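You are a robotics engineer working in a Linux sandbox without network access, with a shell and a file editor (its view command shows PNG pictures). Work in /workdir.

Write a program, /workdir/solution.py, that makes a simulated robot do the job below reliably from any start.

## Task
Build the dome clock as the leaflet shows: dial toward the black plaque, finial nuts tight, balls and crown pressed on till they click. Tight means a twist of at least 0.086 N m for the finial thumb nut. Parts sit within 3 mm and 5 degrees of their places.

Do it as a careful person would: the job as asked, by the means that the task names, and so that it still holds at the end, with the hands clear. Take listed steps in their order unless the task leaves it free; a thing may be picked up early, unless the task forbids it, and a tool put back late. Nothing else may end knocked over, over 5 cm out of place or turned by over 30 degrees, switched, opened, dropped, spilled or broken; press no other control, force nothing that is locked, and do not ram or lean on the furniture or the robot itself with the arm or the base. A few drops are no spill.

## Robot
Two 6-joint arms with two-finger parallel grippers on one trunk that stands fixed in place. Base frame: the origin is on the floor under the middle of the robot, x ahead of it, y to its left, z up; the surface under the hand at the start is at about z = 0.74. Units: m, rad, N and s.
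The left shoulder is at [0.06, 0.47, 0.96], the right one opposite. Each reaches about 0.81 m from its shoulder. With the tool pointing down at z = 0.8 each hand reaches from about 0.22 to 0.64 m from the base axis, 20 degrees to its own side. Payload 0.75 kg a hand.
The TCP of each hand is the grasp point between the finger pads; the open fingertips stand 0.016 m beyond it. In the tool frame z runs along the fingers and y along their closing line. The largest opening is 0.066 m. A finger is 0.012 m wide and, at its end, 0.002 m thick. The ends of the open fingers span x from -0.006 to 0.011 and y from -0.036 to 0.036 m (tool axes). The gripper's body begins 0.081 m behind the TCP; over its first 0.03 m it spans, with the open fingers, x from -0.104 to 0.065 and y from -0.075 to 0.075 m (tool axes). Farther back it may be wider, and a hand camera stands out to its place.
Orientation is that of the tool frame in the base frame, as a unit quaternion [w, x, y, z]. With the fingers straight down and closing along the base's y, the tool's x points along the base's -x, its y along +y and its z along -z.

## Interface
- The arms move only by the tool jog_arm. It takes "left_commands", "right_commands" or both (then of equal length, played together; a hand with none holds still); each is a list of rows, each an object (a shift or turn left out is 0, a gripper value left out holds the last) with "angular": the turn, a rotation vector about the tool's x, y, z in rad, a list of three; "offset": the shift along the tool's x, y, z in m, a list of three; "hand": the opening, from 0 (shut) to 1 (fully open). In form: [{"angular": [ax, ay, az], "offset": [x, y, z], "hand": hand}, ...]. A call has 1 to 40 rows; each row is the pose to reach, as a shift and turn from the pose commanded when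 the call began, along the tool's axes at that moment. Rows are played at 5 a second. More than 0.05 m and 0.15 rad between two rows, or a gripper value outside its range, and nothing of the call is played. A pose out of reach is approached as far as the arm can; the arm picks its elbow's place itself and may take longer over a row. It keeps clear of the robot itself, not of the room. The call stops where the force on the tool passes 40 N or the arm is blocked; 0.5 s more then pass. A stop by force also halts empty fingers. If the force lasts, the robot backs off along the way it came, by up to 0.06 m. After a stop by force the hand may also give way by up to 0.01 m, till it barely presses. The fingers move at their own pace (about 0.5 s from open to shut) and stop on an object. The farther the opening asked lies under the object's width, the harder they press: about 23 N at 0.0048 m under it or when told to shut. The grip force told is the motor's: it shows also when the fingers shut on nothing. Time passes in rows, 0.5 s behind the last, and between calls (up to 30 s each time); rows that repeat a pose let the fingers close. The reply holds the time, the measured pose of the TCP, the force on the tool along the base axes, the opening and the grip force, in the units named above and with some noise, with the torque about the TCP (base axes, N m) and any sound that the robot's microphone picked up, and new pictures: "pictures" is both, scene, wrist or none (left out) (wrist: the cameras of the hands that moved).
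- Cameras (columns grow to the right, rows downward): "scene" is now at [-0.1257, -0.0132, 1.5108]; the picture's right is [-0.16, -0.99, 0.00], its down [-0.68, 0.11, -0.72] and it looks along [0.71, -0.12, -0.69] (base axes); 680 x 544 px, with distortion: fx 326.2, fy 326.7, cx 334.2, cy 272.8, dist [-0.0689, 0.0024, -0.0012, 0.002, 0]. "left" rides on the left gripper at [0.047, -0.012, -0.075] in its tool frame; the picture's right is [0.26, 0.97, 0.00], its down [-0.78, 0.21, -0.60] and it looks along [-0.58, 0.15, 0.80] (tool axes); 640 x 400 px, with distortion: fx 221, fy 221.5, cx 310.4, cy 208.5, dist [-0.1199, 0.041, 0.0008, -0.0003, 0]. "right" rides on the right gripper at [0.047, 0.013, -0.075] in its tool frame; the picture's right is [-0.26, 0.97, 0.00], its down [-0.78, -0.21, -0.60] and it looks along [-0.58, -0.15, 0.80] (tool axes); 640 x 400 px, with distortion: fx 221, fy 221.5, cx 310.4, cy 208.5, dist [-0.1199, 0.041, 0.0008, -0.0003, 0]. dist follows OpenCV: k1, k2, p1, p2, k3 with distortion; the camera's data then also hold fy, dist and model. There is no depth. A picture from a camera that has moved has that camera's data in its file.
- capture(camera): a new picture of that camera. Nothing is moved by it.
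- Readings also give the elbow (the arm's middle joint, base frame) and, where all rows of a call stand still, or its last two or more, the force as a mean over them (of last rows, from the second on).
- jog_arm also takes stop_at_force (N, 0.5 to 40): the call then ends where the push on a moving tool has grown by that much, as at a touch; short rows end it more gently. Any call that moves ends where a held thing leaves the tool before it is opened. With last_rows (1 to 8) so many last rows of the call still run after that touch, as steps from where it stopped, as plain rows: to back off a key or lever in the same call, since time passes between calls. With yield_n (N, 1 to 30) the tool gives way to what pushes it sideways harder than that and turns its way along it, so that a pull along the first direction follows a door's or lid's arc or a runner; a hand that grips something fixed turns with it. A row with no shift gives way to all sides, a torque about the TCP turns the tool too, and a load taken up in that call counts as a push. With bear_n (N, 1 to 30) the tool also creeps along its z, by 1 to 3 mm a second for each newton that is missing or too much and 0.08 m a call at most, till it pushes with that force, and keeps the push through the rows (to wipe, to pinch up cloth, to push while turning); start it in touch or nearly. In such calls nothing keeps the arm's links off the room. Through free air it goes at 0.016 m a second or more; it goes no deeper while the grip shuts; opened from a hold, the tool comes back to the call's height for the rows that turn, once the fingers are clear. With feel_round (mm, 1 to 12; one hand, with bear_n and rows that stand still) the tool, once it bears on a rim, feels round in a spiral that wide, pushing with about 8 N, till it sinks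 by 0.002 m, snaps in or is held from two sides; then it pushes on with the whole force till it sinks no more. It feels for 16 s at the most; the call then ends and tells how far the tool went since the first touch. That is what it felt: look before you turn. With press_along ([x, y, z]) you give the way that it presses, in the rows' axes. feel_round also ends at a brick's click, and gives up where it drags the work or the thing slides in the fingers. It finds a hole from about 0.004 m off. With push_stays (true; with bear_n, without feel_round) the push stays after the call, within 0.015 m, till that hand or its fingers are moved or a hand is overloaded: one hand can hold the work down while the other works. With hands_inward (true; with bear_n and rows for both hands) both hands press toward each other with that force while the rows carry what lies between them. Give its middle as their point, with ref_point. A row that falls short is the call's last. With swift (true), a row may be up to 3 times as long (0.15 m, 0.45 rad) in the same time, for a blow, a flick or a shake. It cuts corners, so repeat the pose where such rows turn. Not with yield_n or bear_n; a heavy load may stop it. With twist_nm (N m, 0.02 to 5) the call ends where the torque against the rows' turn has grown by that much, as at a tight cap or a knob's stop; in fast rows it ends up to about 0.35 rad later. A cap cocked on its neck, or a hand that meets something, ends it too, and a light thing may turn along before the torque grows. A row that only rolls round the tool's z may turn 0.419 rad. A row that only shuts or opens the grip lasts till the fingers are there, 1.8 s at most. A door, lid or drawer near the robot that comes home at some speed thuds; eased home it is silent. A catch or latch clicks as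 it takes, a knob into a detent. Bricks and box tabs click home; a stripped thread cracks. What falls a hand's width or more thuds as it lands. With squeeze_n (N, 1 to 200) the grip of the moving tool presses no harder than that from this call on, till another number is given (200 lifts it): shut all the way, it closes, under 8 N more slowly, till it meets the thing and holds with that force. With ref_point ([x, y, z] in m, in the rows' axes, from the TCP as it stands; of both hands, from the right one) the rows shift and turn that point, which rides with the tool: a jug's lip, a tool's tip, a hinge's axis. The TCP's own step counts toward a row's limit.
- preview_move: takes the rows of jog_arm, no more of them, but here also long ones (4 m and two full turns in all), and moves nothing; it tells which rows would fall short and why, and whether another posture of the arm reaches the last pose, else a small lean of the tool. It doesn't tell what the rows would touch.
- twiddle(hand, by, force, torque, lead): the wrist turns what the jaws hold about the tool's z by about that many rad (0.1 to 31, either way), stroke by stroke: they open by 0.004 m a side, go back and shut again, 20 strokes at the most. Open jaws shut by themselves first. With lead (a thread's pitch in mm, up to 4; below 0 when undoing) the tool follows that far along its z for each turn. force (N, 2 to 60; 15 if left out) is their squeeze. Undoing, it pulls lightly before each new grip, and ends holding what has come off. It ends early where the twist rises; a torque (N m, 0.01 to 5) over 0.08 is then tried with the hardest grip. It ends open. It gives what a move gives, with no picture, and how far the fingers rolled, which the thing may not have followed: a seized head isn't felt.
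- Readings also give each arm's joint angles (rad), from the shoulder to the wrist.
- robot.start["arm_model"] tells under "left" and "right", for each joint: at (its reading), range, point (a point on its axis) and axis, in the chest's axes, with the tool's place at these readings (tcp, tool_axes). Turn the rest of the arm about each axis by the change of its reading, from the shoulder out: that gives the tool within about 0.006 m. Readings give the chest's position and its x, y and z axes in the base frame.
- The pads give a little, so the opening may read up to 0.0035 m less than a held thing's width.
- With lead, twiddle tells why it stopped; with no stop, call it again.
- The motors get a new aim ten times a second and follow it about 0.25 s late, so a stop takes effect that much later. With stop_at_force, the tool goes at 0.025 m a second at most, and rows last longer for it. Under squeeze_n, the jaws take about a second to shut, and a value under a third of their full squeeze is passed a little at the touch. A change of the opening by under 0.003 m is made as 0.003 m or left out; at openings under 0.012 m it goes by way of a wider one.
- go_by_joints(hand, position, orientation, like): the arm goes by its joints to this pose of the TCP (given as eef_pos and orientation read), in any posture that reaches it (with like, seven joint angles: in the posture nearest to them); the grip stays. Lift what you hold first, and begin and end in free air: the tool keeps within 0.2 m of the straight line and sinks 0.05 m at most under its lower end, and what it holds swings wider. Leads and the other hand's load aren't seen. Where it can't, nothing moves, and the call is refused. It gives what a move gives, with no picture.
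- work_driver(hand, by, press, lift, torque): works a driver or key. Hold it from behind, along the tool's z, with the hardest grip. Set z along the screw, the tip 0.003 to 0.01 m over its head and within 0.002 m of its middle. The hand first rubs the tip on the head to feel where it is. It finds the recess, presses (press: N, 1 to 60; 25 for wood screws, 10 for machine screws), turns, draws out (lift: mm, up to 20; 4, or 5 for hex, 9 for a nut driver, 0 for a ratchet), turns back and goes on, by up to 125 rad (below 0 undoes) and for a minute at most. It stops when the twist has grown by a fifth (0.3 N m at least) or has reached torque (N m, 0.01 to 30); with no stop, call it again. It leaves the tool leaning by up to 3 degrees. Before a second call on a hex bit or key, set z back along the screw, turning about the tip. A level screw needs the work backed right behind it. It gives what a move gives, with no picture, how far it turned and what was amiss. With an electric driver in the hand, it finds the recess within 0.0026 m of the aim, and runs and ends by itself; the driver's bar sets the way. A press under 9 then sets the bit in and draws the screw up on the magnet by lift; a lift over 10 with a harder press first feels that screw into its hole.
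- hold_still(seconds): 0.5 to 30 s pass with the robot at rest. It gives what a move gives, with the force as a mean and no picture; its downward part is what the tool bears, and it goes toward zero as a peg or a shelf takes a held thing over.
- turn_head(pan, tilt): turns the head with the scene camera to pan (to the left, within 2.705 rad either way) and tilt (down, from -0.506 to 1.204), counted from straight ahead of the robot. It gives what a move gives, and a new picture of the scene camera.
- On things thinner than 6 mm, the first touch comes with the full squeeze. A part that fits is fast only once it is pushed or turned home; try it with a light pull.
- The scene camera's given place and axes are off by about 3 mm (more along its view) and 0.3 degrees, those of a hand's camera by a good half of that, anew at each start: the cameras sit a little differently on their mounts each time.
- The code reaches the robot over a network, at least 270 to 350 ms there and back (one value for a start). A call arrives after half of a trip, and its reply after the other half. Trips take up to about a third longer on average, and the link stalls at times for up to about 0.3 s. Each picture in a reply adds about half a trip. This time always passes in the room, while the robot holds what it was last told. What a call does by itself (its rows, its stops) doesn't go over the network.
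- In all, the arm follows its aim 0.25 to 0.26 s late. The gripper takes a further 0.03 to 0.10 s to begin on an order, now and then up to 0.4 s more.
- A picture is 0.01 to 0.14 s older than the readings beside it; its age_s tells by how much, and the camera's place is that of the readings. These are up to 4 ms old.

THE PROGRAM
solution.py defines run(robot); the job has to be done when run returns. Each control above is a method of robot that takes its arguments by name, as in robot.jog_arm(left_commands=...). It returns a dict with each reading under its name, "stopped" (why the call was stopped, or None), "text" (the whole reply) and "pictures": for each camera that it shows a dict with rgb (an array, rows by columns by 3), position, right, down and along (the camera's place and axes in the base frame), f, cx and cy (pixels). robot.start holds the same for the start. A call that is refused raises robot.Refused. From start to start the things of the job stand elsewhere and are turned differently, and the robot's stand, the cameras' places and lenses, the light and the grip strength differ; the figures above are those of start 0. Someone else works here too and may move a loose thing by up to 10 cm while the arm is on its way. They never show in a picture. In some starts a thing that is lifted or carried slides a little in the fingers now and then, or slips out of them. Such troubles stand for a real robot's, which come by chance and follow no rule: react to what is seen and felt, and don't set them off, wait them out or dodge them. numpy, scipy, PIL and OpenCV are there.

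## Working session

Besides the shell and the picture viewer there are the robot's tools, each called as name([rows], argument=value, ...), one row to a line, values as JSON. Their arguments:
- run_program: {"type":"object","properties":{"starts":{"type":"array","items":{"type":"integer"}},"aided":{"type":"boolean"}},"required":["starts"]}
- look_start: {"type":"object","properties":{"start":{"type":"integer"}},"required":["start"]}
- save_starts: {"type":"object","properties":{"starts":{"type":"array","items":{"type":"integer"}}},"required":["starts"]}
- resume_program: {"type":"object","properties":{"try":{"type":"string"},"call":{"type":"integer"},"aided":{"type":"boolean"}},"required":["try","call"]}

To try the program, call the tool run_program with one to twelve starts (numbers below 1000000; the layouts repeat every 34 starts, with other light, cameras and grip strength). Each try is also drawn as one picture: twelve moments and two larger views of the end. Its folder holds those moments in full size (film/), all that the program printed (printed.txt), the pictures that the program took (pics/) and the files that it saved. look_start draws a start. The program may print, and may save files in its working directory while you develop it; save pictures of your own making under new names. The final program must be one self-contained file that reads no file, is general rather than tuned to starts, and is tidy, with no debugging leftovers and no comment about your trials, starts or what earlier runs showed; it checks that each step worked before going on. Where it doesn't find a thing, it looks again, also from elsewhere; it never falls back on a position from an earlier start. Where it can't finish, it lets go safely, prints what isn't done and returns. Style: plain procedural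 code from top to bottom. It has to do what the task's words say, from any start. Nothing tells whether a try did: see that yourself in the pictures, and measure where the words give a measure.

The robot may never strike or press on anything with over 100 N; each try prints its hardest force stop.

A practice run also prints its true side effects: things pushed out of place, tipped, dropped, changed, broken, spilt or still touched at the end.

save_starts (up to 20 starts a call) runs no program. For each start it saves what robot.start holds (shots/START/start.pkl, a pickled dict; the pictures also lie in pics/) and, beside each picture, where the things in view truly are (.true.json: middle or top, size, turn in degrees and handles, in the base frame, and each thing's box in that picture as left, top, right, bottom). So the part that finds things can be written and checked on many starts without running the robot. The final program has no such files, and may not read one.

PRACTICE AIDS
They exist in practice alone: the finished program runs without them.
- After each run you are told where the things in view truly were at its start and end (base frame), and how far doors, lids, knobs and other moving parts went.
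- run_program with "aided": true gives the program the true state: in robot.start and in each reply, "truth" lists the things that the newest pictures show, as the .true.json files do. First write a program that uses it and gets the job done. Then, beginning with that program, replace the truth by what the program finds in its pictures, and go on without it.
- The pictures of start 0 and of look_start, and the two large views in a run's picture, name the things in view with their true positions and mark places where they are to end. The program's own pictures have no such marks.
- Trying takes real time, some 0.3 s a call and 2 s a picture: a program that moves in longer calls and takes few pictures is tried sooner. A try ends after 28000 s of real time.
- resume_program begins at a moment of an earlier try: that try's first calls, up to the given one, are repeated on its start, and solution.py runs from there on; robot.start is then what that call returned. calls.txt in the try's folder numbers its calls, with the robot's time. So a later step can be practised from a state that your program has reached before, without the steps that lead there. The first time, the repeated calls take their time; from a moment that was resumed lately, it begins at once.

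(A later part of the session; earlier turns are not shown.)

```bash
cd /workdir; cat src/d_vision.py src/e_world.py
```

```text
# ---------------------------------------------------------------- pictures

COLOUR_GAIN = {camera: np.ones(3, np.float32) for camera in ERRORS}


def view_of(reply, camera):
    """A picture with its camera's data and the colour maps that the fits work on."""
    picture = reply["pictures"][camera]
    u, _, vt = np.linalg.svd(np.array([picture["right"], picture["down"], picture["along"]], float).T)
    view = {"camera": camera, "read": pose_of(picture["position"], u @ vt), "dist": np.array(picture["dist"], float),
            "focal": np.array([picture["f"], picture["fy"]]), "centre": np.array([picture["cx"], picture["cy"]])}
    rgb = picture["rgb"].astype(np.float32)
    view["covered"] = np.zeros(rgb.shape[:2], np.uint8)
    if camera != "scene":
        view["joints"] = read_joints(reply, camera)
        view["read"] = pose_of(reply[camera + "_eef_pos"], u @ vt @ MOUNT[camera][:3, :3].T)
        view["opening"] = reply[camera + "_gripper_width"]
    locate(view)
    add_colour_maps(view, rgb)
    return view


def camera_pose(view):
    camera = view["camera"]
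    if camera == "scene":
        return twisted(view["read"], ERRORS["scene"])
    return true_pose(camera, view["joints"], view["read"]) @ twisted(MOUNT[camera], ERRORS[camera][11:])


def locate(view):
    """Sets the view's camera pose, and what the fingers hide, by the present calibration."""
    view["pose"] = camera_pose(view)
    if view["camera"] != "scene":
        view["tool"] = true_pose(view["camera"], view["joints"], view["read"])
        fingers = np.zeros_like(view["covered"])
        for side in (-1, 1):
            paint(view, FINGER[side], view["tool"] @ pose_of([0, side * view["opening"] / 2, 0]), fingers)
        view["covered"] = cv2.dilate(fingers, np.ones((7, 7), np.uint8))


def add_colour_maps(view, rgb):
    """Balances the colours on the green table top, then tells brass, wood and table apart."""
    soft = cv2.GaussianBlur(rgb, (0, 0), 0.7)
    red, green, blue = soft[::4, ::4].transpose(2, 0, 1)
    felt = (green > 1.1 * red) & (green > 1.03 * blue) & (blue > 0.6 * green) & (green > 35)
    if felt.mean() > 0.08:
        gain = np.array([0.8, 1.0, 0.79]) / np.median(soft[::4, ::4][felt] / green[felt][:, None], axis=0)
        COLOUR_GAIN[view["camera"]] = np.clip(gain, 0.8, 1.25).astype(np.float32)
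    red, green, blue = (soft * COLOUR_GAIN[view["camera"]]).transpose(2, 0, 1)
    top = np.maximum(red, green)
    blueness = (blue + 3) / (top + 3)
    view["rgb"], view["blueness"] = rgb * COLOUR_GAIN[view["camera"]], blueness
    view["table"] = ((green > 1.1 * red) & (blueness > 0.62) & (blueness < 0.95)).astype(np.float32)
    view["wood"] = ((red > 1.18 * green) & (blueness > 0.42) & (blueness < 0.68) & (red > 45)).astype(np.float32)
    span = int(np.clip(0.017 * view["focal"][0] / (view["pose"][2, 3] - TABLE), 6, 40))
    woody = cv2.dilate((cv2.blur(view["wood"], (span, span)) > 0.85).astype(np.uint8), np.ones((2 * span + 3,) * 2, np.uint8))
    deep = np.clip((0.50 - blueness) / 0.1, 0, 1) * (top > 22)
    glint = (green > 150) & (red < 1.2 * green) & (red > green) & (green - blue > 50)
    warm = np.clip((red / (green + 1) - 0.96) / 0.1, 0, 1) * (blueness < 0.7) * (top > 35) * (woody == 0)
    view["brass"] = np.maximum(np.maximum(deep, warm), glint).astype(np.float32)
    white = (red > 0.95 * green) & (blueness > 0.68) & (top > 70)
    view["works"] = cv2.morphologyEx(np.maximum(view["brass"], white), cv2.MORPH_CLOSE, np.ones((3, 3)))


def pixels_of(view, points):
    """Where points of the base frame fall in the picture."""
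    local = carry(inverse(view["pose"]), points)
    depth = np.maximum(local[..., 2], 0.3 * np.hypot(local[..., 0], local[..., 1]) + 1e-6)
    x, y = local[..., 0] / depth, local[..., 1] / depth
    k1, k2, p1, p2, k3 = view["dist"]
    r2 = x * x + y * y
    capped = np.minimum(r2, 3.5)
    scale = 1 + capped * (k1 + capped * (k2 + capped * k3))
    return view["centre"] + view["focal"] * np.stack([x * scale + 2 * p1 * x * y + p2 * (r2 + 2 * x * x),
                                                      y * scale + p1 * (r2 + 2 * y * y) + 2 * p2 * x * y], -1)


def rays_of(view, pixels):
    """The directions in the base frame that pixels look along."""
    seen = (np.asarray(pixels, float) - view["centre"]) / view["focal"]
    k1, k2, p1, p2, k3 = view["dist"]
    x, y = seen[..., 0], seen[..., 1]
    for _ in range(12):
        r2 = x * x + y * y
        scale = 1 + r2 * (k1 + r2 * (k2 + r2 * k3))
        x, y = ((seen[..., 0] - 2 * p1 * x * y - p2 * (r2 + 2 * x * x)) / scale,
                (seen[..., 1] - p1 * (r2 + 2 * y * y) - 2 * p2 * x * y) / scale)
    return unit(np.stack([x, y, np.ones_like(x)], -1) @ view["pose"][:3, :3].T)


def points_at_height(view, pixels, height):
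    rays, eye = rays_of(view, pixels), view["pose"][:3, 3]
    return eye + rays * ((height - eye[2]) / np.minimum(rays[..., 2], -0.02))[..., None]


def paint(view, body, pose, canvas, origin=(0, 0), zoom=1):
    """Fills the body's silhouette into the canvas, whose top left pixel is the picture's pixel 'origin'."""
    ends, _, owner = sight_planes(body, carry(inverse(pose), view["pose"][:3, 3]))
    share = np.linspace(0, 1, 2 if body["radius"] < 0.04 else 6)[:, None]
    points = ends[:, None, 0] * (1 - share) + ends[:, None, 1] * share
    pixels = np.clip((pixels_of(view, carry(pose, points)) - origin + 0.5) * zoom - 0.5, -4000, 4000)
    for number in np.unique(owner):
        ring = pixels[owner == number].reshape(-1, 2)
        offsets = ring - ring.mean(0)
        ring = ring[np.argsort(np.arctan2(offsets[:, 1], offsets[:, 0]))]
        cv2.fillPoly(canvas, [np.round(ring * 16).astype(np.int32)], 1, shift=4)
    return canvas


def sample(image, pixels):
    pixels = np.asarray(pixels, np.float32)
    return cv2.remap(image, pixels[..., 0], pixels[..., 1], cv2.INTER_LINEAR, borderMode=cv2.BORDER_REPLICATE)


def in_picture(view, pixels, border=3):
    return ((pixels >= border) & (pixels <= np.array(view["covered"].shape[::-1]) - 1 - border)).all(-1)


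def in_sight(view, pixels, border=3):
    rows, columns = view["covered"].shape
    x, y = np.round(pixels[..., 0]).astype(int), np.round(pixels[..., 1]).astype(int)
    return in_picture(view, pixels, border) & (view["covered"][np.clip(y, 0, rows - 1), np.clip(x, 0, columns - 1)] == 0)


# ---------------------------------------------------------------- fitting a body to the edges in a picture


def edge_offsets(view, pixels, normals, stuff, reach):
    """How far out along the normals the picture's edge lies (pixels), and where one was found at all."""
    steps = np.arange(-reach - 3, reach + 3.01, 0.5)
    line = pixels[:, None] + normals[:, None] * steps[:, None]
    rgb = sample(view["rgb"], line)
    red, green = rgb[..., 0], rgb[..., 1]
    change = rgb[:, :-2] - rgb[:, 2:]
    if stuff in ("brass", "wood", "works"):
        share = ndimage.uniform_filter1d(sample(view[stuff], line), 3, axis=1)
        jump = share[:, 2:-10] - share[:, 10:-2]
        fall = change @ np.float32([1, -1, 0] if stuff == "wood" else [0.22, 0, -1])
        if stuff != "wood":
            fall = np.where(green[:, :-2] + red[:, :-2] > 1.5 * (green[:, 2:] + red[:, 2:]), np.abs(fall), fall)
        fall = fall[:, 4:-4]
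        score = (jump > 0.45) * fall[:, 1:-1] / (fall.max(1, keepdims=True).clip(4, None))
        least = 3.0
    else:
        fall = {"any": np.linalg.norm(change, axis=2) / 1.5, "dark": -change.mean(2), "pale": change[..., 2]}[stuff][:, 4:-4]
        score = np.sqrt(np.clip(fall[:, 1:-1] / fall.max(1, keepdims=True).clip(3, None), 0, 1))
        least = 3.5 if stuff == "any" else 2.0
    peak = (fall[:, 1:-1] >= fall[:, :-2]) & (fall[:, 1:-1] >= fall[:, 2:]) & (fall[:, 1:-1] > least)
    score = peak * np.minimum(score, 0.7) * (1 - 0.6 * np.abs(steps[6:-6]) / reach)
    best, rows = score.argmax(1), np.arange(len(pixels))
    before, here, after = fall[rows, best], fall[rows, best + 1], fall[rows, best + 2]
    offsets = steps[6:-6][best] + 0.25 * (after - before) / np.maximum(2 * here - before - after, 1e-3)
    found = (score[rows, best] > 0.1) & in_sight(view, pixels + normals * np.clip(offsets, -reach, reach)[:, None])
    return np.where(found, offsets, 0.0), found


def edge_terms(view, body, pose, stuff, reach):
    """Misfits along the outline (pixels), their slopes by a twist of the pose, and the count of points in sight."""
    eye = carry(inverse(pose), view["pose"][:3, 3])
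    pixel = 1 / view["focal"][0]
    size = body["radius"] / max(norm(body["middle"] - eye), 0.02) / pixel
    points, along, outward = outline(body, eye, np.clip(size / 25, 1.0, 3.0) * pixel, 1.2 * pixel)
    points, along, outward = carry(pose, points), along @ pose[:3, :3].T, outward @ pose[:3, :3].T
    pixels = pixels_of(view, points)
    seen = in_sight(view, pixels)
    if not seen.any():
        return np.zeros(0), np.zeros((0, 6)), 0, np.zeros((0, 2))
    points, along, outward, pixels = points[seen], along[seen], outward[seen], pixels[seen]
    slope = (pixels_of(view, points[:, None] + 1e-5 * np.eye(3)) - pixels[:, None]) / 1e-5
    tangent = unit(np.einsum("nk,nkj->nj", along, slope))
    normals = np.c_[tangent[:, 1], -tangent[:, 0]]
    normals *= np.sign((normals * np.einsum("nk,nkj->nj", outward, slope)).sum(1))[:, None]
    offsets, found = edge_offsets(view, pixels, normals, stuff, reach)
    push = np.einsum("nkj,nj->nk", slope, normals)
    slopes = np.c_[push, np.cross(points - pose[:3, 3], push)]
    return offsets[found], slopes[found], len(points), (pixels + normals * offsets[:, None])[found]


def edge_weights(misfits, reach):
    """Weights that discount stray edges; neighbouring points share their errors, hence the wide spread."""
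    return 1 / (1 + (misfits / max(0.6, reach / 4)) ** 2) ** 2 / max(0.7, reach / 3) ** 2


def fit(view, features, pose, spread, reaches=(6, 4, 3, 2, 2)):
    """The pose that suits the picture's edges best, starting from one that is good to 'spread' (or that covariance).

    Also tells the share of the visible outline that lies on edges, the count of such points, and the
    information and pull that the edges alone put on a twist of the pose. Blur and gloss make outlines
    look a little fatter or thinner, so that is fitted along as a seventh unknown.
    """
    first, prior = pose, np.zeros((7, 7))
    prior[:6, :6] = np.diag(1 / np.maximum(spread, 1e-6) ** 2) if np.ndim(spread) == 1 else np.linalg.inv(spread)
    prior[6, 6] = 1 / 0.35 ** 2
    for reach in reaches:
        terms = [edge_terms(view, body, pose, stuff, reach) for body, stuff in features]
        misfits, slopes = np.concatenate([t[0] for t in terms]), np.vstack([t[1] for t in terms])
        slopes = np.c_[slopes, np.ones(len(slopes))]
        step, drift = np.zeros(7), np.r_[twist_between(first, pose), 0]
        for soften in (2, 1, 1):
            weighted = slopes.T * edge_weights(misfits - slopes @ step, reach * soften) * min(1, 120 / max(len(misfits), 1))
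            step = np.linalg.solve(weighted @ slopes + prior, weighted @ misfits - prior @ drift)
        pose = twisted(pose, step[:6])
    good = int((np.abs(misfits - slopes @ step) < 1.0).sum())
    whole, pull = weighted @ slopes, weighted @ (misfits - slopes[:, :6] @ step[:6])
    by_swell = whole[:6, 6] / (whole[6, 6] + prior[6, 6])
    return {"pose": pose, "share": good / max(sum(t[2] for t in terms), 1), "count": good,
            "information": whole[:6, :6] - np.outer(by_swell, whole[6, :6]), "pull": pull[:6] - by_swell * pull[6]}


def good_fit(view, features, pose, spread, least, reaches=(6, 4, 3, 2, 2)):
    """The fit, if more than the 'least' share of the outline bears it out, else None.

    Brass mirrors what is round it, so at need edges of any colour will do, but more of them are asked for.
    """
    for edges, share in ((features, least), ([(body, "any") for body, _ in features], 0.7)):
        found = fit(view, edges, pose, spread, reaches)
        if found["share"] > share and found["count"] >= 12:
            return found
    return None


def match(view, body, stuff, pose, within):
    """Shifts the body level by up to 'within' (m) to where its silhouette best covers the stuff: score and pose."""
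    middle = carry(pose, body["middle"])
    centre = pixels_of(view, middle)
    scale = np.linalg.norm(pixels_of(view, middle + 1e-3 * np.eye(3)) - centre, axis=1).max() / 1e-3
    if not in_picture(view, centre, -0.4 * body["radius"] * scale):
        return -1.0, pose
    zoom = min(1.0, 24 / (body["radius"] * scale))
    half, slack = int(1.5 * body["radius"] * scale * zoom) + 4, int(within * scale * zoom) + 1
    origin = centre - half / zoom + 0.5 / zoom - 0.5
    inner = paint(view, body, pose, np.zeros((2 * half, 2 * half), np.uint8), origin, zoom)
    width = 2 * int(np.clip(0.25 * body["radius"] * scale * zoom, 2, 6)) + 1
    ring = cv2.dilate(inner, cv2.getStructuringElement(cv2.MORPH_ELLIPSE, (width, width))) - inner
    steps = (np.arange(2 * (half + slack)) - slack + 0.5) / zoom - 0.5
    pixels = origin + np.stack(np.meshgrid(steps, steps), -1)
    visible = in_sight(view, pixels, 0).astype(np.float32)
    shown = sample(view[stuff], pixels) * visible
    hit, area, spill, rim = [cv2.matchTemplate(image, shape.astype(np.float32), cv2.TM_CCORR)
                             for shape in (inner, ring) for image in (shown, visible)]
    score = hit / np.maximum(area, 0.55 * inner.sum() + 1) - spill / np.maximum(rim, 0.3 * ring.sum() + 1)
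    row, column = np.unravel_index(score.argmax(), score.shape)
    moved = points_at_height(view, centre + (np.array([column, row]) - slack) / zoom, middle[2])
    return float(score.max()), shifted(pose, moved - middle)


# ---------------------------------------------------------------- what is where, and the calibration

# Things by name. Each is "loose" on the table, "built" onto a host, "watched" (built, and measured anew), or in a hand.
THINGS = {}
LOST = {}  # where the things that are missing were last
STAYS = []  # each time a thing rested somewhere: its pose, the guess before, and its sightings
DOUBT = {"errors": None}
VIEW_NOISE = np.diag([0.00025] * 3 + [0.001] * 3) ** 2


def kind_named(name):
    return name.split()[0]


def doubt_of(shift, turn=0.002, tilt=0.002, height=0.0003):
    return np.array([shift, shift, height, tilt, tilt, turn])


def put(name, pose, spread):
    """Notes that a thing has come to rest at about this pose."""
    stay = {"pose": pose, "guess": pose, "prior": np.diag(1 / np.square(spread)), "sightings": []}
    STAYS.append(stay)
    thing = THINGS.setdefault(name, {"name": name, "kind": kind_named(name)})
    thing.update(stay=stay, where="loose", features=KINDS[thing["kind"]]["features"])
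    return thing


def lose(thing):
    """Notes that a thing is no longer where it was; what has left a hand is taken to lie below it."""
    if thing["name"] in THINGS:
        pose = place_of(thing)
        LOST[thing["name"]] = pose if thing["where"] == "loose" else pose_of([*pose[:2, 3], TABLE])
        del THINGS[thing["name"]]


def put_disc(pose, shift):
    """Notes that the base has moved, and that only its round disc can be fitted till its turn is found again."""
    put("base", pose, doubt_of(shift))["features"] = KINDS["base"]["features"][:1]


def turn_known():
    return len(THINGS["base"]["features"]) > 1


def place_of(thing):
    if thing["where"] in HANDS:
        return tool_now(thing["where"]) @ thing["in_hand"]
    if thing["where"] == "built":
        return place_of(THINGS[thing["host"]]) @ thing["mount"]
    return thing["stay"]["pose"]


def middle_of(thing):
    return carry(place_of(thing), outer_body(thing["kind"])["middle"])


def fasten(thing, host, pose):
    thing.update(where="built", host=host, mount=inverse(place_of(THINGS[host])) @ pose)


def riders(name):
    return [thing for thing in THINGS.values() if thing["where"] == "built" and thing["host"] == name]


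def watch(name, spread):
    """Starts to measure the base, or a part on it with what that carries, anew."""
    thing = put(name, place_of(THINGS[name]), spread)
    if name != "base":
        pieces = [carry(rider["mount"], piece) for rider in riders(name) for piece in outer_body(rider["kind"])["corners"]]
        body = body_of(*outer_body(thing["kind"])["corners"], *pieces)
        thing.update(where="watched", features=[(body, "any")] + thing["features"][1:])
    return thing


def error_slopes(view, point):
    """How a pose at this point, fixed to the view's camera, moves with each of the calibration's unknowns."""
    camera, eye = view["camera"], camera_pose(view)[:3, 3]

    def turns(axes, origins):
        return np.c_[np.cross(axes, point - origins), axes]

    def shifts(axes):
        return np.c_[axes, np.zeros((3, 3))]

    if camera == "scene":
        rows, first = [shifts(np.eye(3)), turns(np.eye(3), eye)], 2 * len(ARM_SPREAD)
    else:
        tool, origins, axes = links(camera, view["joints"] + ERRORS[camera][:6])
        rows = [turns(axes, origins), shifts(np.eye(3)), turns(np.eye(3)[:2], SHOULDER[camera]),
                shifts(tool[:3, :3].T), turns(tool[:3, :3].T, eye)]
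        first = HANDS.index(camera) * len(ARM_SPREAD)
    rows = np.vstack(rows)
    slopes = np.zeros((6, 2 * len(ARM_SPREAD) + 6))
    slopes[:, first:first + len(rows)] = rows.T
    return slopes


def add_sighting(thing, view, found):
    soften = np.linalg.inv(np.eye(6) + found["information"] @ VIEW_NOISE * (9 if view["camera"] == "scene" else 1))
    sighting = {key: view.get(key) for key in ("camera", "joints", "read")}
    sighting.update(relative=inverse(view["pose"]) @ found["pose"], information=soften @ found["information"],
                    pull=soften @ found["pull"])
    thing["stay"]["sightings"].append(sighting)


def stay_terms(stay):
    """The normal equations of a stay's sightings; the unknowns are a twist of its pose, then the calibration."""
    count = 6 + 2 * len(ARM_SPREAD) + 6
    normal, pull = np.zeros((count, count)), np.zeros(count)
    normal[:6, :6], pull[:6] = stay["prior"], stay["prior"] @ twist_between(stay["pose"], stay["guess"])
    for sighting in stay["sightings"]:
        seen = camera_pose(sighting) @ sighting["relative"]
        off = twist_between(seen, stay["pose"])
        slopes = np.c_[np.eye(6), -error_slopes(sighting, seen[:3, 3])]
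        strain = sighting["pull"] - sighting["information"] @ off
        weight = 1.0
        if sighting.get("tried"):
            weight = 1 / (1 + strain @ np.linalg.solve(sighting["information"] + np.diag([1e4] * 3 + [10] * 3), strain) / 30)
        sighting["tried"] = True
        normal += weight * slopes.T @ sighting["information"] @ slopes
        pull += weight * slopes.T @ strain
    return normal, pull


def calibrate(rounds=2):
    """Fits the arms' and cameras' errors and all resting poses to all sightings so far."""
    spread = np.concatenate(list(ERROR_SPREAD.values()))
    current = [thing["stay"] for thing in THINGS.values()]
    STAYS[:] = [stay for stay in STAYS if len(stay["sightings"]) > 1 or any(stay is other for other in current)]
    for _ in range(rounds):
        errors = np.concatenate(list(ERRORS.values()))
        normal, pull = np.diag(1 / spread ** 2), -errors / spread ** 2
        for stay in STAYS:
            own, own_pull = stay_terms(stay)
            stay["doubt"] = np.linalg.inv(own[:6, :6])
            stay["follows"], stay["step"] = -stay["doubt"] @ own[:6, 6:], stay["doubt"] @ own_pull[:6]
            normal += own[6:, 6:] + own[6:, :6] @ stay["follows"]
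            pull += own_pull[6:] - own[6:, :6] @ stay["step"]
        DOUBT["errors"] = np.linalg.inv(normal)
        step = DOUBT["errors"] @ pull
        for name, part in zip(ERRORS, np.split(errors + step, [len(ARM_SPREAD), 2 * len(ARM_SPREAD)])):
            ERRORS[name] = part
        for stay in STAYS:
            stay["pose"] = twisted(stay["pose"], stay["step"] + stay["follows"] @ step)


def doubt_in_view(thing, view):
    """The covariance of the thing's pose as this view's camera would see it."""
    stay = thing["stay"]
    if "doubt" not in stay:
        calibrate(1)
    slopes = stay["follows"] - error_slopes(view, stay["pose"][:3, 3])
    return stay["doubt"] + slopes @ DOUBT["errors"] @ slopes.T + 4 * VIEW_NOISE


def without_others(view, name=None):
    """The view with the other brass things counted as covered; for a part on the base, only what the hands hold."""
    others, watched = np.zeros_like(view["covered"]), name in THINGS and THINGS[name]["where"] == "watched"
    for thing in THINGS.values():
        if thing["name"] != name and thing["kind"] not in FIXTURES and (thing["where"] in HANDS or not watched):
            body, pose = outer_body(thing["kind"]), place_of(thing)
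            if thing["where"] == view["camera"]:
                pose = view["tool"] @ thing["in_hand"]
            middle = carry(inverse(view["pose"]) @ pose, body["middle"])
            if middle[2] > 0.3 * norm(middle):
                paint(view, body, pose, others)
    return dict(view, covered=view["covered"] | cv2.dilate(others, np.ones((5, 5), np.uint8)))


def pixel_doubt(view, point, covariance):
    """How many pixels a point with this covariance may be off."""
    slope = (pixels_of(view, point + 1e-4 * np.eye(3)) - pixels_of(view, point)) / 1e-4
    return float(np.sqrt(np.linalg.eigvalsh(slope.T @ covariance @ slope)[-1]))


def measure(thing, view):
    """Fits a resting thing in the view, by its silhouette first where its place is in doubt. None if it doesn't show well."""
    pose, (body, stuff) = thing["stay"]["pose"], thing["features"][0]
    middle = carry(inverse(view["pose"]) @ pose, body["middle"])
    if middle[2] < 0.45 * norm(middle):
        return None
    covariance, view = doubt_in_view(thing, view), without_others(view, thing["name"])
    doubt = pixel_doubt(view, pose[:3, 3], covariance[:3, :3])
    if doubt > 1.5 and stuff != "any":
        score, moved = match(view, body, stuff, pose, 3 * np.sqrt(np.trace(covariance[:3, :3])))
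        if score > 0.45:
            pose = moved
        elif np.trace(covariance[:3, :3]) > 0.003 ** 2:
            return None
    size = body["radius"] / norm(middle) * view["focal"][0]
    reaches = [reach for reach in (12, 8, 5, 3) if reach < max(3.5, min(size / 3.5, 3 * doubt + 3))]
    return good_fit(view, thing["features"], pose, covariance, 0.6 if stuff == "any" else 0.45, reaches + [2, 2])


def notice(view, names=None):
    """Adds a sighting for each resting thing that shows where it is expected, the large ones first."""
    seen = []
    locate(view)
    for thing in sorted(THINGS.values(), key=lambda thing: -outer_body(thing["kind"])["radius"]):
        if thing["where"] in ("loose", "watched") and (names is None or thing["name"] in names):
            found = measure(thing, view)
            if found:
                add_sighting(thing, view, found)
                seen.append(thing["name"])
                if len(seen) == 1 and norm(twist_between(thing["stay"]["pose"], found["pose"])[:3]) > 0.002:
                    calibrate()
                    locate(view)
    calibrate()
    locate(view)
    return seen


def votes(views, points, stuff="brass"):
    """For each point, how many of the views show the stuff there, and how many show the point at all."""
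    shown = seen = 0
    for view in views:
        pixels = pixels_of(view, points)
        sight = in_sight(view, pixels)
        shown, seen = shown + sample(view[stuff], pixels) * sight, seen + sight
    return shown, seen


def gone(thing, view):
    """True if the view has a clear sight of the thing's place, and hardly any of it is there."""
    body, stuff = thing["features"][0]
    points = carry(place_of(thing), np.vstack([(corners + corners.mean(0)) / 2 for corners in body["corners"]]))
    shown, seen = votes([without_others(view, thing["name"])], points[None], stuff)
    return seen.mean() > 0.8 and shown.sum() < 0.15 * seen.sum()
```

```bash
cd /workdir; cat src/f_motion.py src/g_planning.py src/h_grips.py
```

```text
# ---------------------------------------------------------------- moving the soft arms

NOW = {"robot": None, "reply": None, "heard": ""}
WIDEST = 0.066
TOUCH = 3.5
STIFFNESS = np.array([100.0, 300.0, 280.0, 100.0, 90.0, 10.0])
# For each arm: the commanded pose, what is added to the joints' lead, where each joint stands in its friction
# band (-1 to 1), the point of the tool that is to be placed exactly, and the push that is read in free air.
ARMS = {hand: {"aim": None, "trim": np.zeros(6), "way": np.zeros(6), "point": np.zeros(3), "idle": 0.0} for hand in HANDS}


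def order(control, **arguments):
    reply = NOW["reply"] = getattr(NOW["robot"], control)(**arguments)
    NOW["heard"] += str(reply.get("heard") or "")
    for thing in filter(None, map(held_by, HANDS)):
        if abs(width_now(thing["where"]) - thing["width"]) > 0.0045:
            ARMS[thing["where"]]["aim"] = read_pose(reply, thing["where"])
            lose(thing)
            raise RuntimeError("the %s slipped from the fingers" % thing["kind"])
    return reply


def clicked():
    return "snap" in NOW["heard"] or "click" in NOW["heard"]


def tool_now(hand):
    return true_pose(hand, read_joints(NOW["reply"], hand), read_pose(NOW["reply"], hand))


def joints_now(hand):
    q = read_joints(NOW["reply"], hand)
    fine = true_joints(hand, tool_now(hand), q)
    return q if fine is None or np.abs(fine - q).max() > 0.02 else fine


def width_now(hand):
    return NOW["reply"][hand + "_gripper_width"]


def held_by(hand):
    return next((thing for thing in THINGS.values() if thing["where"] == hand), None)


def load_of(hand):
    thing = held_by(hand)
    return thing and (thing["kind"], thing["in_hand"])


def bands(hand, q):
    """The joints sag and stick: the middle and half width of the lead that the command has over them."""
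    tool, origins, _ = links(hand, q)
    elbow, out = [norm((point - SHOULDER[hand])[:2]) for point in (origins[2], carry(tool, [0, 0, -0.1]))]
    middle = np.array([0, 0.0035 - 0.05 * out, 0.03 * (elbow - out), 0, 0, 0]) + ARMS[hand]["trim"]
    return middle, np.array([0.005, 0.002 + 0.5 * np.clip(-middle[1], 0, 0.05), 0.0065, 0.0015, 0.0015, 0.004])


def command_for(hand, q):
    middle, half = bands(hand, q)
    return q + middle + half * ARMS[hand]["way"]


def play(hand, aims, opening=None, **options):
    """Sends poses to command as rows, with more between them where they lie far apart."""
    arm, rows = ARMS[hand], []
    for aim in aims:
        last = rows[-1] if rows else arm["aim"]
        twist = twist_between(last, aim)
        count = int(max(norm(twist[:3]) / 0.045, norm(twist[3:]) / 0.14)) + 1
        rows += [between(last, aim, k / count) for k in range(1, count + 1)]
    while rows:
        steps = [inverse(arm["aim"]) @ row for row in rows[:40]]
        count = next((k for k, step in enumerate(steps) if norm(vector_of(step[:3, :3])) > 2.5), len(steps))
        commands = [{"offset": step[:3, 3].tolist(), "angular": vector_of(step[:3, :3]).tolist()} for step in steps[:count]]
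        if opening is not None:
            commands[0]["hand"] = float(np.clip(opening / WIDEST, 0, 1))
        more = options if count == len(rows) else dict(options, pictures="none")
        reply = order("jog_arm", **{hand + "_commands": commands, "pictures": "none", **more})
        arm["aim"], rows = rows[count - 1], rows[count:]
        if reply["stopped"] or "commanded pose is now" in reply["text"]:
            arm["aim"] = read_pose(reply, hand)
            return False
    return True


def set_opening(hand, opening, **options):
    play(hand, [ARMS[hand]["aim"]] * 2, opening, **options)


def picture(hand):
    play(hand, [ARMS[hand]["aim"]], pictures="wrist")
    return view_of(NOW["reply"], hand)


def miss(hand, goal):
    """How far the tool's chosen point is from where the goal has it."""
    return carry(goal, ARMS[hand]["point"]) - carry(tool_now(hand), ARMS[hand]["point"])


def steadied(hand, goal):
    """The tool's pose and joints now, with a slight wobble of the wrist from the goal's orientation left out."""
    pose, q = tool_now(hand), joints_now(hand)
    if norm(twist_between(pose, goal)[3:]) < 0.012:
        calm = shifted(goal, -miss(hand, goal))
        calm_q = true_joints(hand, calm, q)
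        if calm_q is not None:
            return calm, calm_q
    return pose, q


def slide(hand, goal, pace=0.02, learn=True, **options):
    """One straight move to the goal; what it falls short by is added to later moves."""
    arm, aims = ARMS[hand], []
    start, first = steadied(hand, goal)
    twist, q = twist_between(start, goal), first
    count = int(max(norm(twist[:3]) / pace, norm(twist[3:]) / (4 * pace))) + 1
    for k in range(1, count + 1):
        before, q = q, true_joints(hand, between(start, goal, k / count), q)
        if q is None:
            raise RuntimeError("a straight move leaves the reach of the %s arm" % hand)
        rate = (q - before) * count
        arm["way"] = arm["way"] + (np.sign(rate) - arm["way"]) * np.interp(np.abs(rate), [0.0005, 0.0015, 0.008], [0, 0.7, 1])
        command = command_for(hand, q)
        aims.append(tool_at(hand, command))
    done = play(hand, aims + aims[-1:], **options)
    if done and learn:
        q = steadied(hand, goal)[1]
        middle, half = bands(hand, q)
        moved = (q - first) * np.sign(rate) > 0.0025
        arm["way"] = np.where(moved, np.sign(rate), np.clip((command - q - middle) / half, -1, 1))
        arm["trim"] = np.clip(arm["trim"] + 0.8 * np.clip(command - command_for(hand, q), -0.02, 0.02), -0.08, 0.08)
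        arm["idle"] = NOW["reply"][hand + "_wrist_force"][2]
    return done


def push_now(hand):
    return NOW["reply"][hand + "_wrist_force"][2] - ARMS[hand]["idle"]


def nudge(hand, shift):
    """Lets the wrist, which sticks least, shift the tool's chosen point in all later moves."""
    tool, origins, axes = links(hand, joints_now(hand))
    lever = carry(tool, ARMS[hand]["point"]) - origins[3]
    slopes = np.r_[np.cross(axes[3:], lever).T[:2], [0.1 * axes[3:] @ UP]]
    ARMS[hand]["trim"][3:] += np.linalg.solve(slopes.T @ slopes + 0.02 ** 2 * np.eye(3), slopes.T @ np.r_[shift[:2], 0])


def sink(hand, goal):
    """A step down on which no big joint turns back. False if the tool then bears on something."""
    q = true_joints(hand, goal, joints_now(hand))
    if q is None:
        raise RuntimeError("the %s arm can't go down there" % hand)
    ARMS[hand]["way"][1] = 1.0
    aim = tool_at(hand, command_for(hand, q))
    count = int(norm(aim[:3, 3] - ARMS[hand]["aim"][:3, 3]) / 0.006) + 1
    done = play(hand, [between(ARMS[hand]["aim"], aim, k / count) for k in range(1, count + 1)] + [aim])
    return done and push_now(hand) < TOUCH


def rest(hand, shift=(0, 0), down=0.3, **options):
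    """Commands the big joints to stick where they are, and the wrist to shift the tool's chosen point."""
    arm = ARMS[hand]
    arm["trim"][3:], arm["way"] = 0, np.array([0, down, 0, 0, 0, 0])
    nudge(hand, shift)
    return play(hand, [tool_at(hand, command_for(hand, joints_now(hand)))] * 2, **options)


def roll(hand, angle, step=0.4, **options):
    """Turns the tool about its own z. False if that was stopped."""
    count = int(abs(angle) / step) + 1
    rows = [{"angular": [0.0, 0.0, angle * k / count]} for k in range(1, count + 1)]
    reply = order("jog_arm", **{hand + "_commands": rows}, pictures="none", **options)
    ARMS[hand]["aim"] = read_pose(reply, hand) if reply["stopped"] else spun(ARMS[hand]["aim"], angle)
    return not reply["stopped"]


def press(hand, goal, force, **options):
    """Holds the tool's chosen point over the goal's, at the height it has, and pushes straight down with the force."""
    arm = ARMS[hand]
    q = true_joints(hand, shifted(goal, -miss(hand, goal)[2] * UP), joints_now(hand))
    if q is None:
        raise RuntimeError("the %s arm can't press there" % hand)
    tool, origins, axes = links(hand, q)
    arm["way"] = np.array([0, 1.0, 0, 0, 0, 0])
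    torque = np.cross(axes, carry(tool, arm["point"]) - origins) @ (-force * UP)
    return play(hand, [tool_at(hand, command_for(hand, q) + torque / STIFFNESS)] * 3, **options)


def swing(hand, q):
    """Goes by the joints to these angles; where that is refused, along the same way in rows."""
    arm, here = ARMS[hand], joints_now(hand)
    arm.update(trim=np.zeros(6), way=np.sign(q - here))
    aim = tool_at(hand, command_for(hand, q))
    x, y, z, w = Rotation.from_matrix(aim[:3, :3]).as_quat().tolist()
    try:
        reply = order("go_by_joints", hand=hand, position=aim[:3, 3].tolist(), orientation=[w, x, y, z],
                      like=np.insert(q, 2, 0.0).tolist())
    except NOW["robot"].Refused:
        stops = np.linspace(here, q, int(np.abs(q - here).max() / 0.09) + 2)[1:]
        return play(hand, [tool_at(hand, command_for(hand, stop)) for stop in stops] + [aim])
    arm["aim"] = read_pose(reply, hand) if reply["stopped"] else aim
    return not reply["stopped"]


# ---------------------------------------------------------------- clearance, postures and ways

# Points on the leaflet and on the table, how far inside its edges those lie, the pixels of the head's picture that
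# show the table, and points kept free for the base.
ROOM = {"leaflet": np.zeros((0, 3)), "table": None, "inside": None, "shown": None, "reserved": np.zeros((0, 3)),
        "coming": np.zeros((0, 3))}
PARKED = np.array([0.1, -0.75, 2.0, 0.0, 1.75, 0.0])
FLIP = pose_of(rot=np.diag([-1.0, 1.0, -1.0]))


def own_body_points():
    a, z = np.meshgrid(np.arange(0, 6.28, 0.15), np.arange(0.83, 1.03, 0.02))
    radius = np.where(z < 0.92, 0.115, 0.075)
    column = np.c_[(radius * np.cos(a)).ravel(), (radius * np.sin(a)).ravel(), z.ravel()]
    x, y = np.meshgrid(np.arange(0.02, 0.161, 0.02), np.arange(-0.7, 0.7, 0.02))
    plate = np.c_[x.ravel(), y.ravel(), np.full(x.size, 0.845)]
    return np.vstack([plate, plate[x.ravel() > 0.15] - 0.03 * UP, plate[x.ravel() > 0.15] - 0.06 * UP]
                     + [column + SHOULDER[hand] * [1, 1, 0] for hand in HANDS])


OWN_BODY = own_body_points()


def obstacles(but=(), extra=()):
    """Points on everything that stands about, but for the named things; a row each for x, y and z."""
    clouds = [carry(place_of(thing), KINDS[thing["kind"]]["skin"]) for thing in THINGS.values()
              if thing["name"] not in but and thing["where"] not in HANDS]
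    clouds += [carry(pose, KINDS[kind_named(name)]["skin"]) for name, pose in LOST.items() if name not in THINGS]
    return np.vstack(clouds + [ROOM["leaflet"], ROOM["coming"], OWN_BODY] + list(extra)).T.copy()


def boxed(cloud, low, high):
    return cloud.compress(((cloud > low[:, None]) & (cloud < high[:, None])).all(0), axis=1)


def seen_from(pose, cloud):
    return pose[:3, :3].T @ (cloud - pose[:3, 3:])


def block_distance(block, cloud, limit):
    cloud = boxed(cloud, block["low"] - limit, block["high"] + limit)
    return float((block["planes"][:, :3] @ cloud + block["planes"][:, 3:]).max(0).min(initial=limit))


def height_of(block, pose):
    """How high the block's lowest corner is above the table."""
    return (block["corners"] @ pose[2, :3]).min() + pose[2, 3] - TABLE


def clearance(hand, q, opening, cloud, load=None, limit=0.02):
    """The least room (m) that fingers, hand, forearm and a load (kind, pose in the hand) have at these joint angles.

    The table counts as an obstacle for all but the fingertips and the load, which only must not enter it.
    """
    tool, origins, _ = links(hand, q + ERRORS[hand][:6])
    tool, rooms = shoulder_error(hand) @ tool, [limit]
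    corners = carry(tool, HAND_BOX)
    local = seen_from(tool, boxed(cloud, corners.min(0) - limit, corners.max(0) + limit))
    for block in PALM:
        rooms += [block_distance(block, local, limit + 0.002) - 0.002, height_of(block, tool) - 0.001]
    for side in (-1, 1):
        finger = pose_of([0, side * opening / 2, 0])
        for block in FINGER_BLOCKS[side]:
            low = height_of(block, tool @ finger) - 0.0008
            rooms += [block_distance(block, local - finger[:3, 3:], limit), limit if low > 0 else low]
    if load:
        hull, pose = KINDS[load[0]]["hull"], tool @ load[1]
        corners = carry(pose, hull["corners"])
        local = seen_from(pose, boxed(cloud, corners.min(0) - limit, corners.max(0) + limit))
        rooms += [block_distance(hull, local, limit), height_of(hull, pose) + 0.005]
    elbow, wrist = origins[2], origins[3]
    tall = boxed(cloud, np.minimum(elbow, wrist) - 0.08, np.maximum(elbow, wrist) + 0.08).T - elbow
    share = np.clip(tall @ (wrist - elbow) / FOREARM ** 2, 0, 1)
    return min(*rooms, np.linalg.norm(tall - share[:, None] * (wrist - elbow), axis=1).min(initial=1.0) - 0.05)


def strain(q):
    """How awkward a posture is: near a stop, stretched out, or with a straight wrist (1 is a lot)."""
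    if q is None or (q < JOINT_LOW + 0.1).any() or (q > JOINT_HIGH - 0.1).any() or q[2] < 0.5 or abs(q[3]) > 2.0:
        return np.inf
    return (max(0.0, 0.95 - q[2]) / 0.45) ** 2 + (max(0.0, 0.45 - abs(q[4])) / 0.25) ** 2 + 0.15 * q[3] ** 2 + 0.01 * q[5] ** 2


def joints_along(hand, poses, near=None):
    """Joint angles for the poses in turn, in one posture, or None where that can't be."""
    path = []
    for pose in poses:
        q = true_joints(hand, pose, path[-1] if path else near)
        if strain(q) == np.inf or (path and np.abs(q - path[-1]).max() > 0.9):
            return None
        path.append(q)
    return path


def way_room(hand, stops, opening, cloud, load, enough):
    """The least room along a way by the joints; close to its ends less is asked for."""
    least = np.inf
    ends = [true_tool(hand, stops[k])[:3, 3] for k in (0, -1)]
    for a, b in zip(stops, stops[1:]):
        count = int(np.abs((b - a) * [1, 1, 1, 0.4, 0.5, 0.3]).max() / 0.035) + 2
        for q in np.linspace(a, b, count)[1:]:
            away = min(norm(true_tool(hand, q)[:3, 3] - end) for end in ends)
            wanted = min(0.03, 0.002 + 0.3 * away)
            least = min(least, clearance(hand, q, opening, cloud, load, 0.031) - wanted)
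            if least < enough:
                return least
    return least


def ways_between(hand, here, goal):
    """Ways by the joints: the direct one, ways that keep the tool's lean over higher stops, and ways that lean the arm back."""
    yield [here, goal]
    ends = true_tool(hand, here), true_tool(hand, goal)
    for lift in (0.0, 0.05, 0.12):
        for share in (0.0, 0.2, 0.4):
            tops = [between(*ends, part) for part in (share, 1 - share)]
            tops = [shifted(top, (max(end[2, 3] for end in ends) + lift - top[2, 3]) * UP) for top in tops]
            stops = [true_joints(hand, top, near) for top, near in zip(tops, (here, goal))]
            if all(strain(q) < np.inf and np.abs(q - near).max() < 1.5 for q, near in zip(stops, (here, goal))):
                yield [here] + stops + [goal]
    for lean in (0.15, 0.3, 0.5, 0.8):
        for tuck in (0, -0.6, 0.6):
            up = lean * np.array([0, -1.0, tuck, 0, -min(tuck, 0), 0])
            for stops in ([(here + goal) / 2 + up], [here + up, goal + up]):
                yield [here] + [np.clip(q, JOINT_LOW + [0.05, 0.05, 0.4, 0.05, 0.05, 0.05], JOINT_HIGH - 0.05) for q in stops] + [goal]


def best_way(hand, goal):
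    cloud, best = obstacles(), (-np.inf, None)
    for stops in ways_between(hand, joints_now(hand), goal):
        room = way_room(hand, stops, width_now(hand), cloud, load_of(hand), best[0])
        best = max(best, (room, stops), key=lambda way: way[0])
        if room >= 0:
            break
    if best[0] < -0.015:
        raise RuntimeError("the %s arm has no clear way" % hand)
    return best[1]


def travel(hand, goal):
    """Takes the arm to these joint angles by a way that keeps clear of things; the other arm gets out of the way."""
    other = HANDS[1 - HANDS.index(hand)]
    if goal is not PARKED and np.abs(joints_now(other) - PARKED).max() > 0.15:
        travel(other, PARKED)
    for _ in range(3):
        for q in best_way(hand, goal)[1:]:
            if np.abs(q - joints_now(hand)).max() > 0.02 and not swing(hand, q):
                raise RuntimeError("the %s arm was stopped on its way" % hand)
            if np.abs(q - joints_now(hand)).max() > 0.4:
                break
        else:
            return
    raise RuntimeError("the %s arm doesn't take the posture asked for" % hand)


# ---------------------------------------------------------------- choosing a grip

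SPOKES = 24
LIFT = 0.08
LEANS = np.array([-40, -30, -15, 0, 15, 30, 40, 50, 60])
# Where a thing is taken: the height of the pads on it, how far beyond the TCP that lies, its width there (mm),
# how far the tool may lean (degrees), and on which of the SPOKES headings in the thing's own frame.
GRIPS = {
    "base": (35, 10, 17.4, 60, range(SPOKES)),
    "pendulum": (55, 6, 10.7, 50, range(SPOKES)),
    "ball": (8.8, 10, 19.6, 50, range(SPOKES)),
    "pillar": (60, 6, 15.5, 50, range(SPOKES)),
    "platform": (1.5, 9, 27.4, 30, (0, 12)),
    "nut": (9.5, 10.5, 15, 50, range(SPOKES)),
    "movement": (44, 6, 47.5, 50, (6, 18)),
    "crown": (20, 10.2, 16, 50, range(SPOKES)),
    "dome": (214, 7, 23.5, 60, range(SPOKES)),
}
LENGTH = {"nut": 28.0, "crown": 34.0}


def upright(pose):
    return tilt_of(pose) < 0.2


def heading_of(pose):
    """Where a thing's axis points if it lies or leans, else where its own x points."""
    return yaw_of(pose) if upright(pose) else float(np.arctan2(pose[1, 2], pose[0, 2]))


def tool_rot(heading, lean):
    """With a lean above 0 the tool points along the heading, the camera beneath it."""
    return rot_z(heading) @ rot_y(-lean) @ FLIP[:3, :3]


def grips_on(kind, pose):
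    """The grips that could take the thing where it is; the fingers close level, across its axis or at need along it.

    The base is taken by its socket, or by the socket and a rod together.
    """
    height, depth, width, steepest, spokes = GRIPS[kind]
    across = (SPOKES // 4, 3 * SPOKES // 4)
    ways = [(spoke, (0, 0, height), width, 0.0) for spoke in (spokes if upright(pose) or kind == "ball" else (0, SPOKES // 2))]
    if kind in LENGTH and not upright(pose):
        ways += [(spoke, (0, 0, LENGTH[kind] / 2), LENGTH[kind], 2.0) for spoke in across]
    if kind == "base":
        ways += [(spoke, (side * (ROD + 2 - width / 2) / 2, 0, height), ROD + 2 + width / 2, 0.0)
                 for spoke in across for side in (-1, 1)]
    grips = []
    for lean in LEANS[np.abs(LEANS) <= steepest] * DEG:
        for spoke, pinch, width, cost in ways:
            rot = tool_rot(heading_of(pose) + spoke * 2 * np.pi / SPOKES, lean)
            pad = MM * np.array([4.7 + 1.5 * np.sin(lean), 0, depth + 2 * abs(np.sin(lean))])
            if kind == "nut" and upright(pose) and lean == 0:
                pad[0] = 1 * MM  # near the axis that the wrist rolls about
            tool = pose_of(carry(pose, MM * np.array(pinch)) - rot @ pad, rot)
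            grips.append({"grip": inverse(pose) @ tool, "pad": pad, "width": width * MM, "cost": cost,
                          "opening": min(WIDEST, (width + 13) * MM)})
    return grips


def all_round(pose, count=SPOKES):
    """The pose turned about the vertical through its origin, in so many steps."""
    return [twisted(pose, np.r_[0, 0, 0, 0, 0, k * 2 * np.pi / count]) for k in range(count)]


def station(hand, tool, rise):
    """A place of the tool that is reached from so far straight above, with the cost of its postures."""
    path = joints_along(hand, (shifted(tool, share * rise * UP) for share in (0, 0.15, 0.4, 0.7, 1)))
    cost = np.inf
    if path:
        cost = 0.5 * strain(path[0]) + 0.3 * strain(path[-1]) + 0.5 * tilt_of(tool @ FLIP) ** 2
        cost += 0.4 * max(0.0, 1.6 - path[0][2])  # a stretched arm is unsteady
    return {"hand": hand, "tool": tool, "rise": rise, "path": path, "cost": cost, "crowding": None}


def crowding(place, opening, cloud, own=None):
    """What it costs that things stand near the hand on its way down to a station."""
    if place["crowding"] is None:
        room = 1.0
        for q in place["path"]:
            room = min(room, clearance(place["hand"], q, opening, cloud, limit=0.012))
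            if room < 0.001 or (own is not None and clearance(place["hand"], q, opening, own, limit=0.002) < 0.001):
                room = 0.0
                break
        place["room"] = room
        place["crowding"] = np.inf if room < 0.001 else 3 * (1 - room / 0.012) ** 3
    return place["crowding"]


def plan_carry(thing, here, goals, drop, steepest=None):
    """The best way to take a thing from 'here' (None: it is in a hand already) and set it at one of the goals, or None.

    It is let down from 'drop' above the goal, the tool leaning by 'steepest' at most.
    """
    kind = thing["kind"]
    lowest = -np.cos(((GRIPS[kind][3] if steepest is None else steepest) + 4) * DEG)
    options, goals = [], np.array(goals)
    held = here is None and dict(thing["hold"], grip=inverse(thing["in_hand"]))
    for hand in [thing["where"]] if held else HANDS:
        sets = {}
        for grip in [held] if held else grips_on(kind, here):
            ends = [end for end in goals @ grip["grip"] if end[2, 2] < lowest]
            take = {"cost": 0.0, "crowding": 0.0} if held or not ends else station(hand, here @ grip["grip"], LIFT)
            for end in ends if take["cost"] < np.inf else ():
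                key = np.floor(end[:3] * [100, 100, 100, 2000] + 0.37).tobytes()
                if key not in sets:
                    sets[key] = station(hand, end, drop)
                options.append((grip["cost"] + take["cost"] + 1.5 * sets[key]["cost"], take, sets[key], grip))
    cloud, own, best = obstacles([thing["name"]]), carry(place_of(thing) if held else here, KINDS[kind]["skin"]).T, {"cost": np.inf}
    for cost, take, put_down, grip in sorted(options, key=lambda option: option[0]):
        if cost >= best["cost"]:
            break
        cost += crowding(take, grip["opening"], cloud, own)
        if cost < best["cost"]:
            cost += crowding(put_down, grip["opening"] - 0.004, cloud)
        if cost < best["cost"]:
            best = dict(grip, cost=cost, hand=put_down["hand"], take=take, set=put_down,
                        goal=put_down["tool"] @ inverse(grip["grip"]))
    return best if best["cost"] < np.inf else None


def resting(kind, spot, tilt=0.0, heading=0.0):
    """The pose of a thing that rests on the table with its axis so tilted, its middle over the spot."""
    rot, solid = rot_z(heading) @ rot_y(tilt), KINDS[kind]["solid"]
    middle = rot @ solid["middle"]
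    return pose_of([spot[0] - middle[0], spot[1] - middle[1], TABLE - (np.vstack(solid["corners"]) @ rot[2]).min()], rot)


def free_spots(thing):
    """Places on the table with room for the thing and a hand, the handiest first."""
    cloud, spots = obstacles([thing["name"]], [ROOM["reserved"]]).T, ROOM["table"]
    footprint = np.linalg.norm(KINDS[thing["kind"]]["hull"]["corners"][:, :2], axis=1).max()
    room = KDTree(cloud[:, :2]).query(spots, distance_upper_bound=0.2)[0] - max(footprint, 0.017)
    tall = KDTree(cloud[cloud[:, 2] > TABLE + 0.05, :2]).query(spots, distance_upper_bound=0.2)[0]
    reach = np.min([np.linalg.norm(spots - SHOULDER[hand][:2], axis=1) for hand in HANDS], axis=0)
    cost = (np.maximum(0.06 - room, 0) / 0.04) ** 2 + (np.maximum(0.14 - tall, 0) / 0.08) ** 2 + ((reach - 0.43) / 0.15) ** 2
    cost += np.linalg.norm(spots - place_of(thing)[:2, 3], axis=1) + 2 * np.abs(spots[:, 1])
    cost[(room < 0.018) | (ROOM["inside"] < footprint + 0.02)] = np.inf
    chosen = []
    while len(chosen) < 24 and cost.min() < np.inf:
        chosen.append(spots[cost.argmin()])
        cost[np.linalg.norm(spots - chosen[-1], axis=1) < 0.065] = np.inf
    return chosen


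def starting_pose(thing):
    return None if thing["where"] in HANDS else place_of(thing)


def plan_stop(thing, onward):
    """The best carry to a place on the table from where 'onward' has a plan, or else to one where it can be stood up."""
    kind, here, lay = thing["kind"], starting_pose(thing), thing["stay"]["pose"]
    spots, tilt = free_spots(thing), min(tilt_of(lay), 75 * DEG) if kind == "ball" else tilt_of(lay)

    def stand_up(pose):
        return plan_carry(thing, pose, all_round(resting(kind, pose[:2, 3])), LIFT)

    ways = [(0.0, onward)] if upright(lay) else [(tilt, onward), (0.0, onward), (tilt, stand_up)]
    for tilt, then in ways[:1] if kind == "crown" else ways:
        best = {"total": np.inf}
        for number, spot in enumerate(spots):
            rests = [resting(kind, spot, tilt, k * 2 * np.pi / SPOKES) for k in range(SPOKES)]
            if best["total"] < 3 + 0.5 * number or not plan_carry(thing, here, rests, LIFT):
                continue
            for group in [rests] if tilt == 0 and not KINDS[kind]["turns"] else [[rest] for rest in rests[::2]]:
                later = then(group[0])
                first = later and later["cost"] < best["total"] and plan_carry(thing, here, group, LIFT)
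                if first and first["cost"] + later["cost"] + 0.1 * number < best["total"]:
                    best = dict(first, total=first["cost"] + later["cost"] + 0.1 * number)
        if best["total"] < np.inf:
            return best
    return None
```

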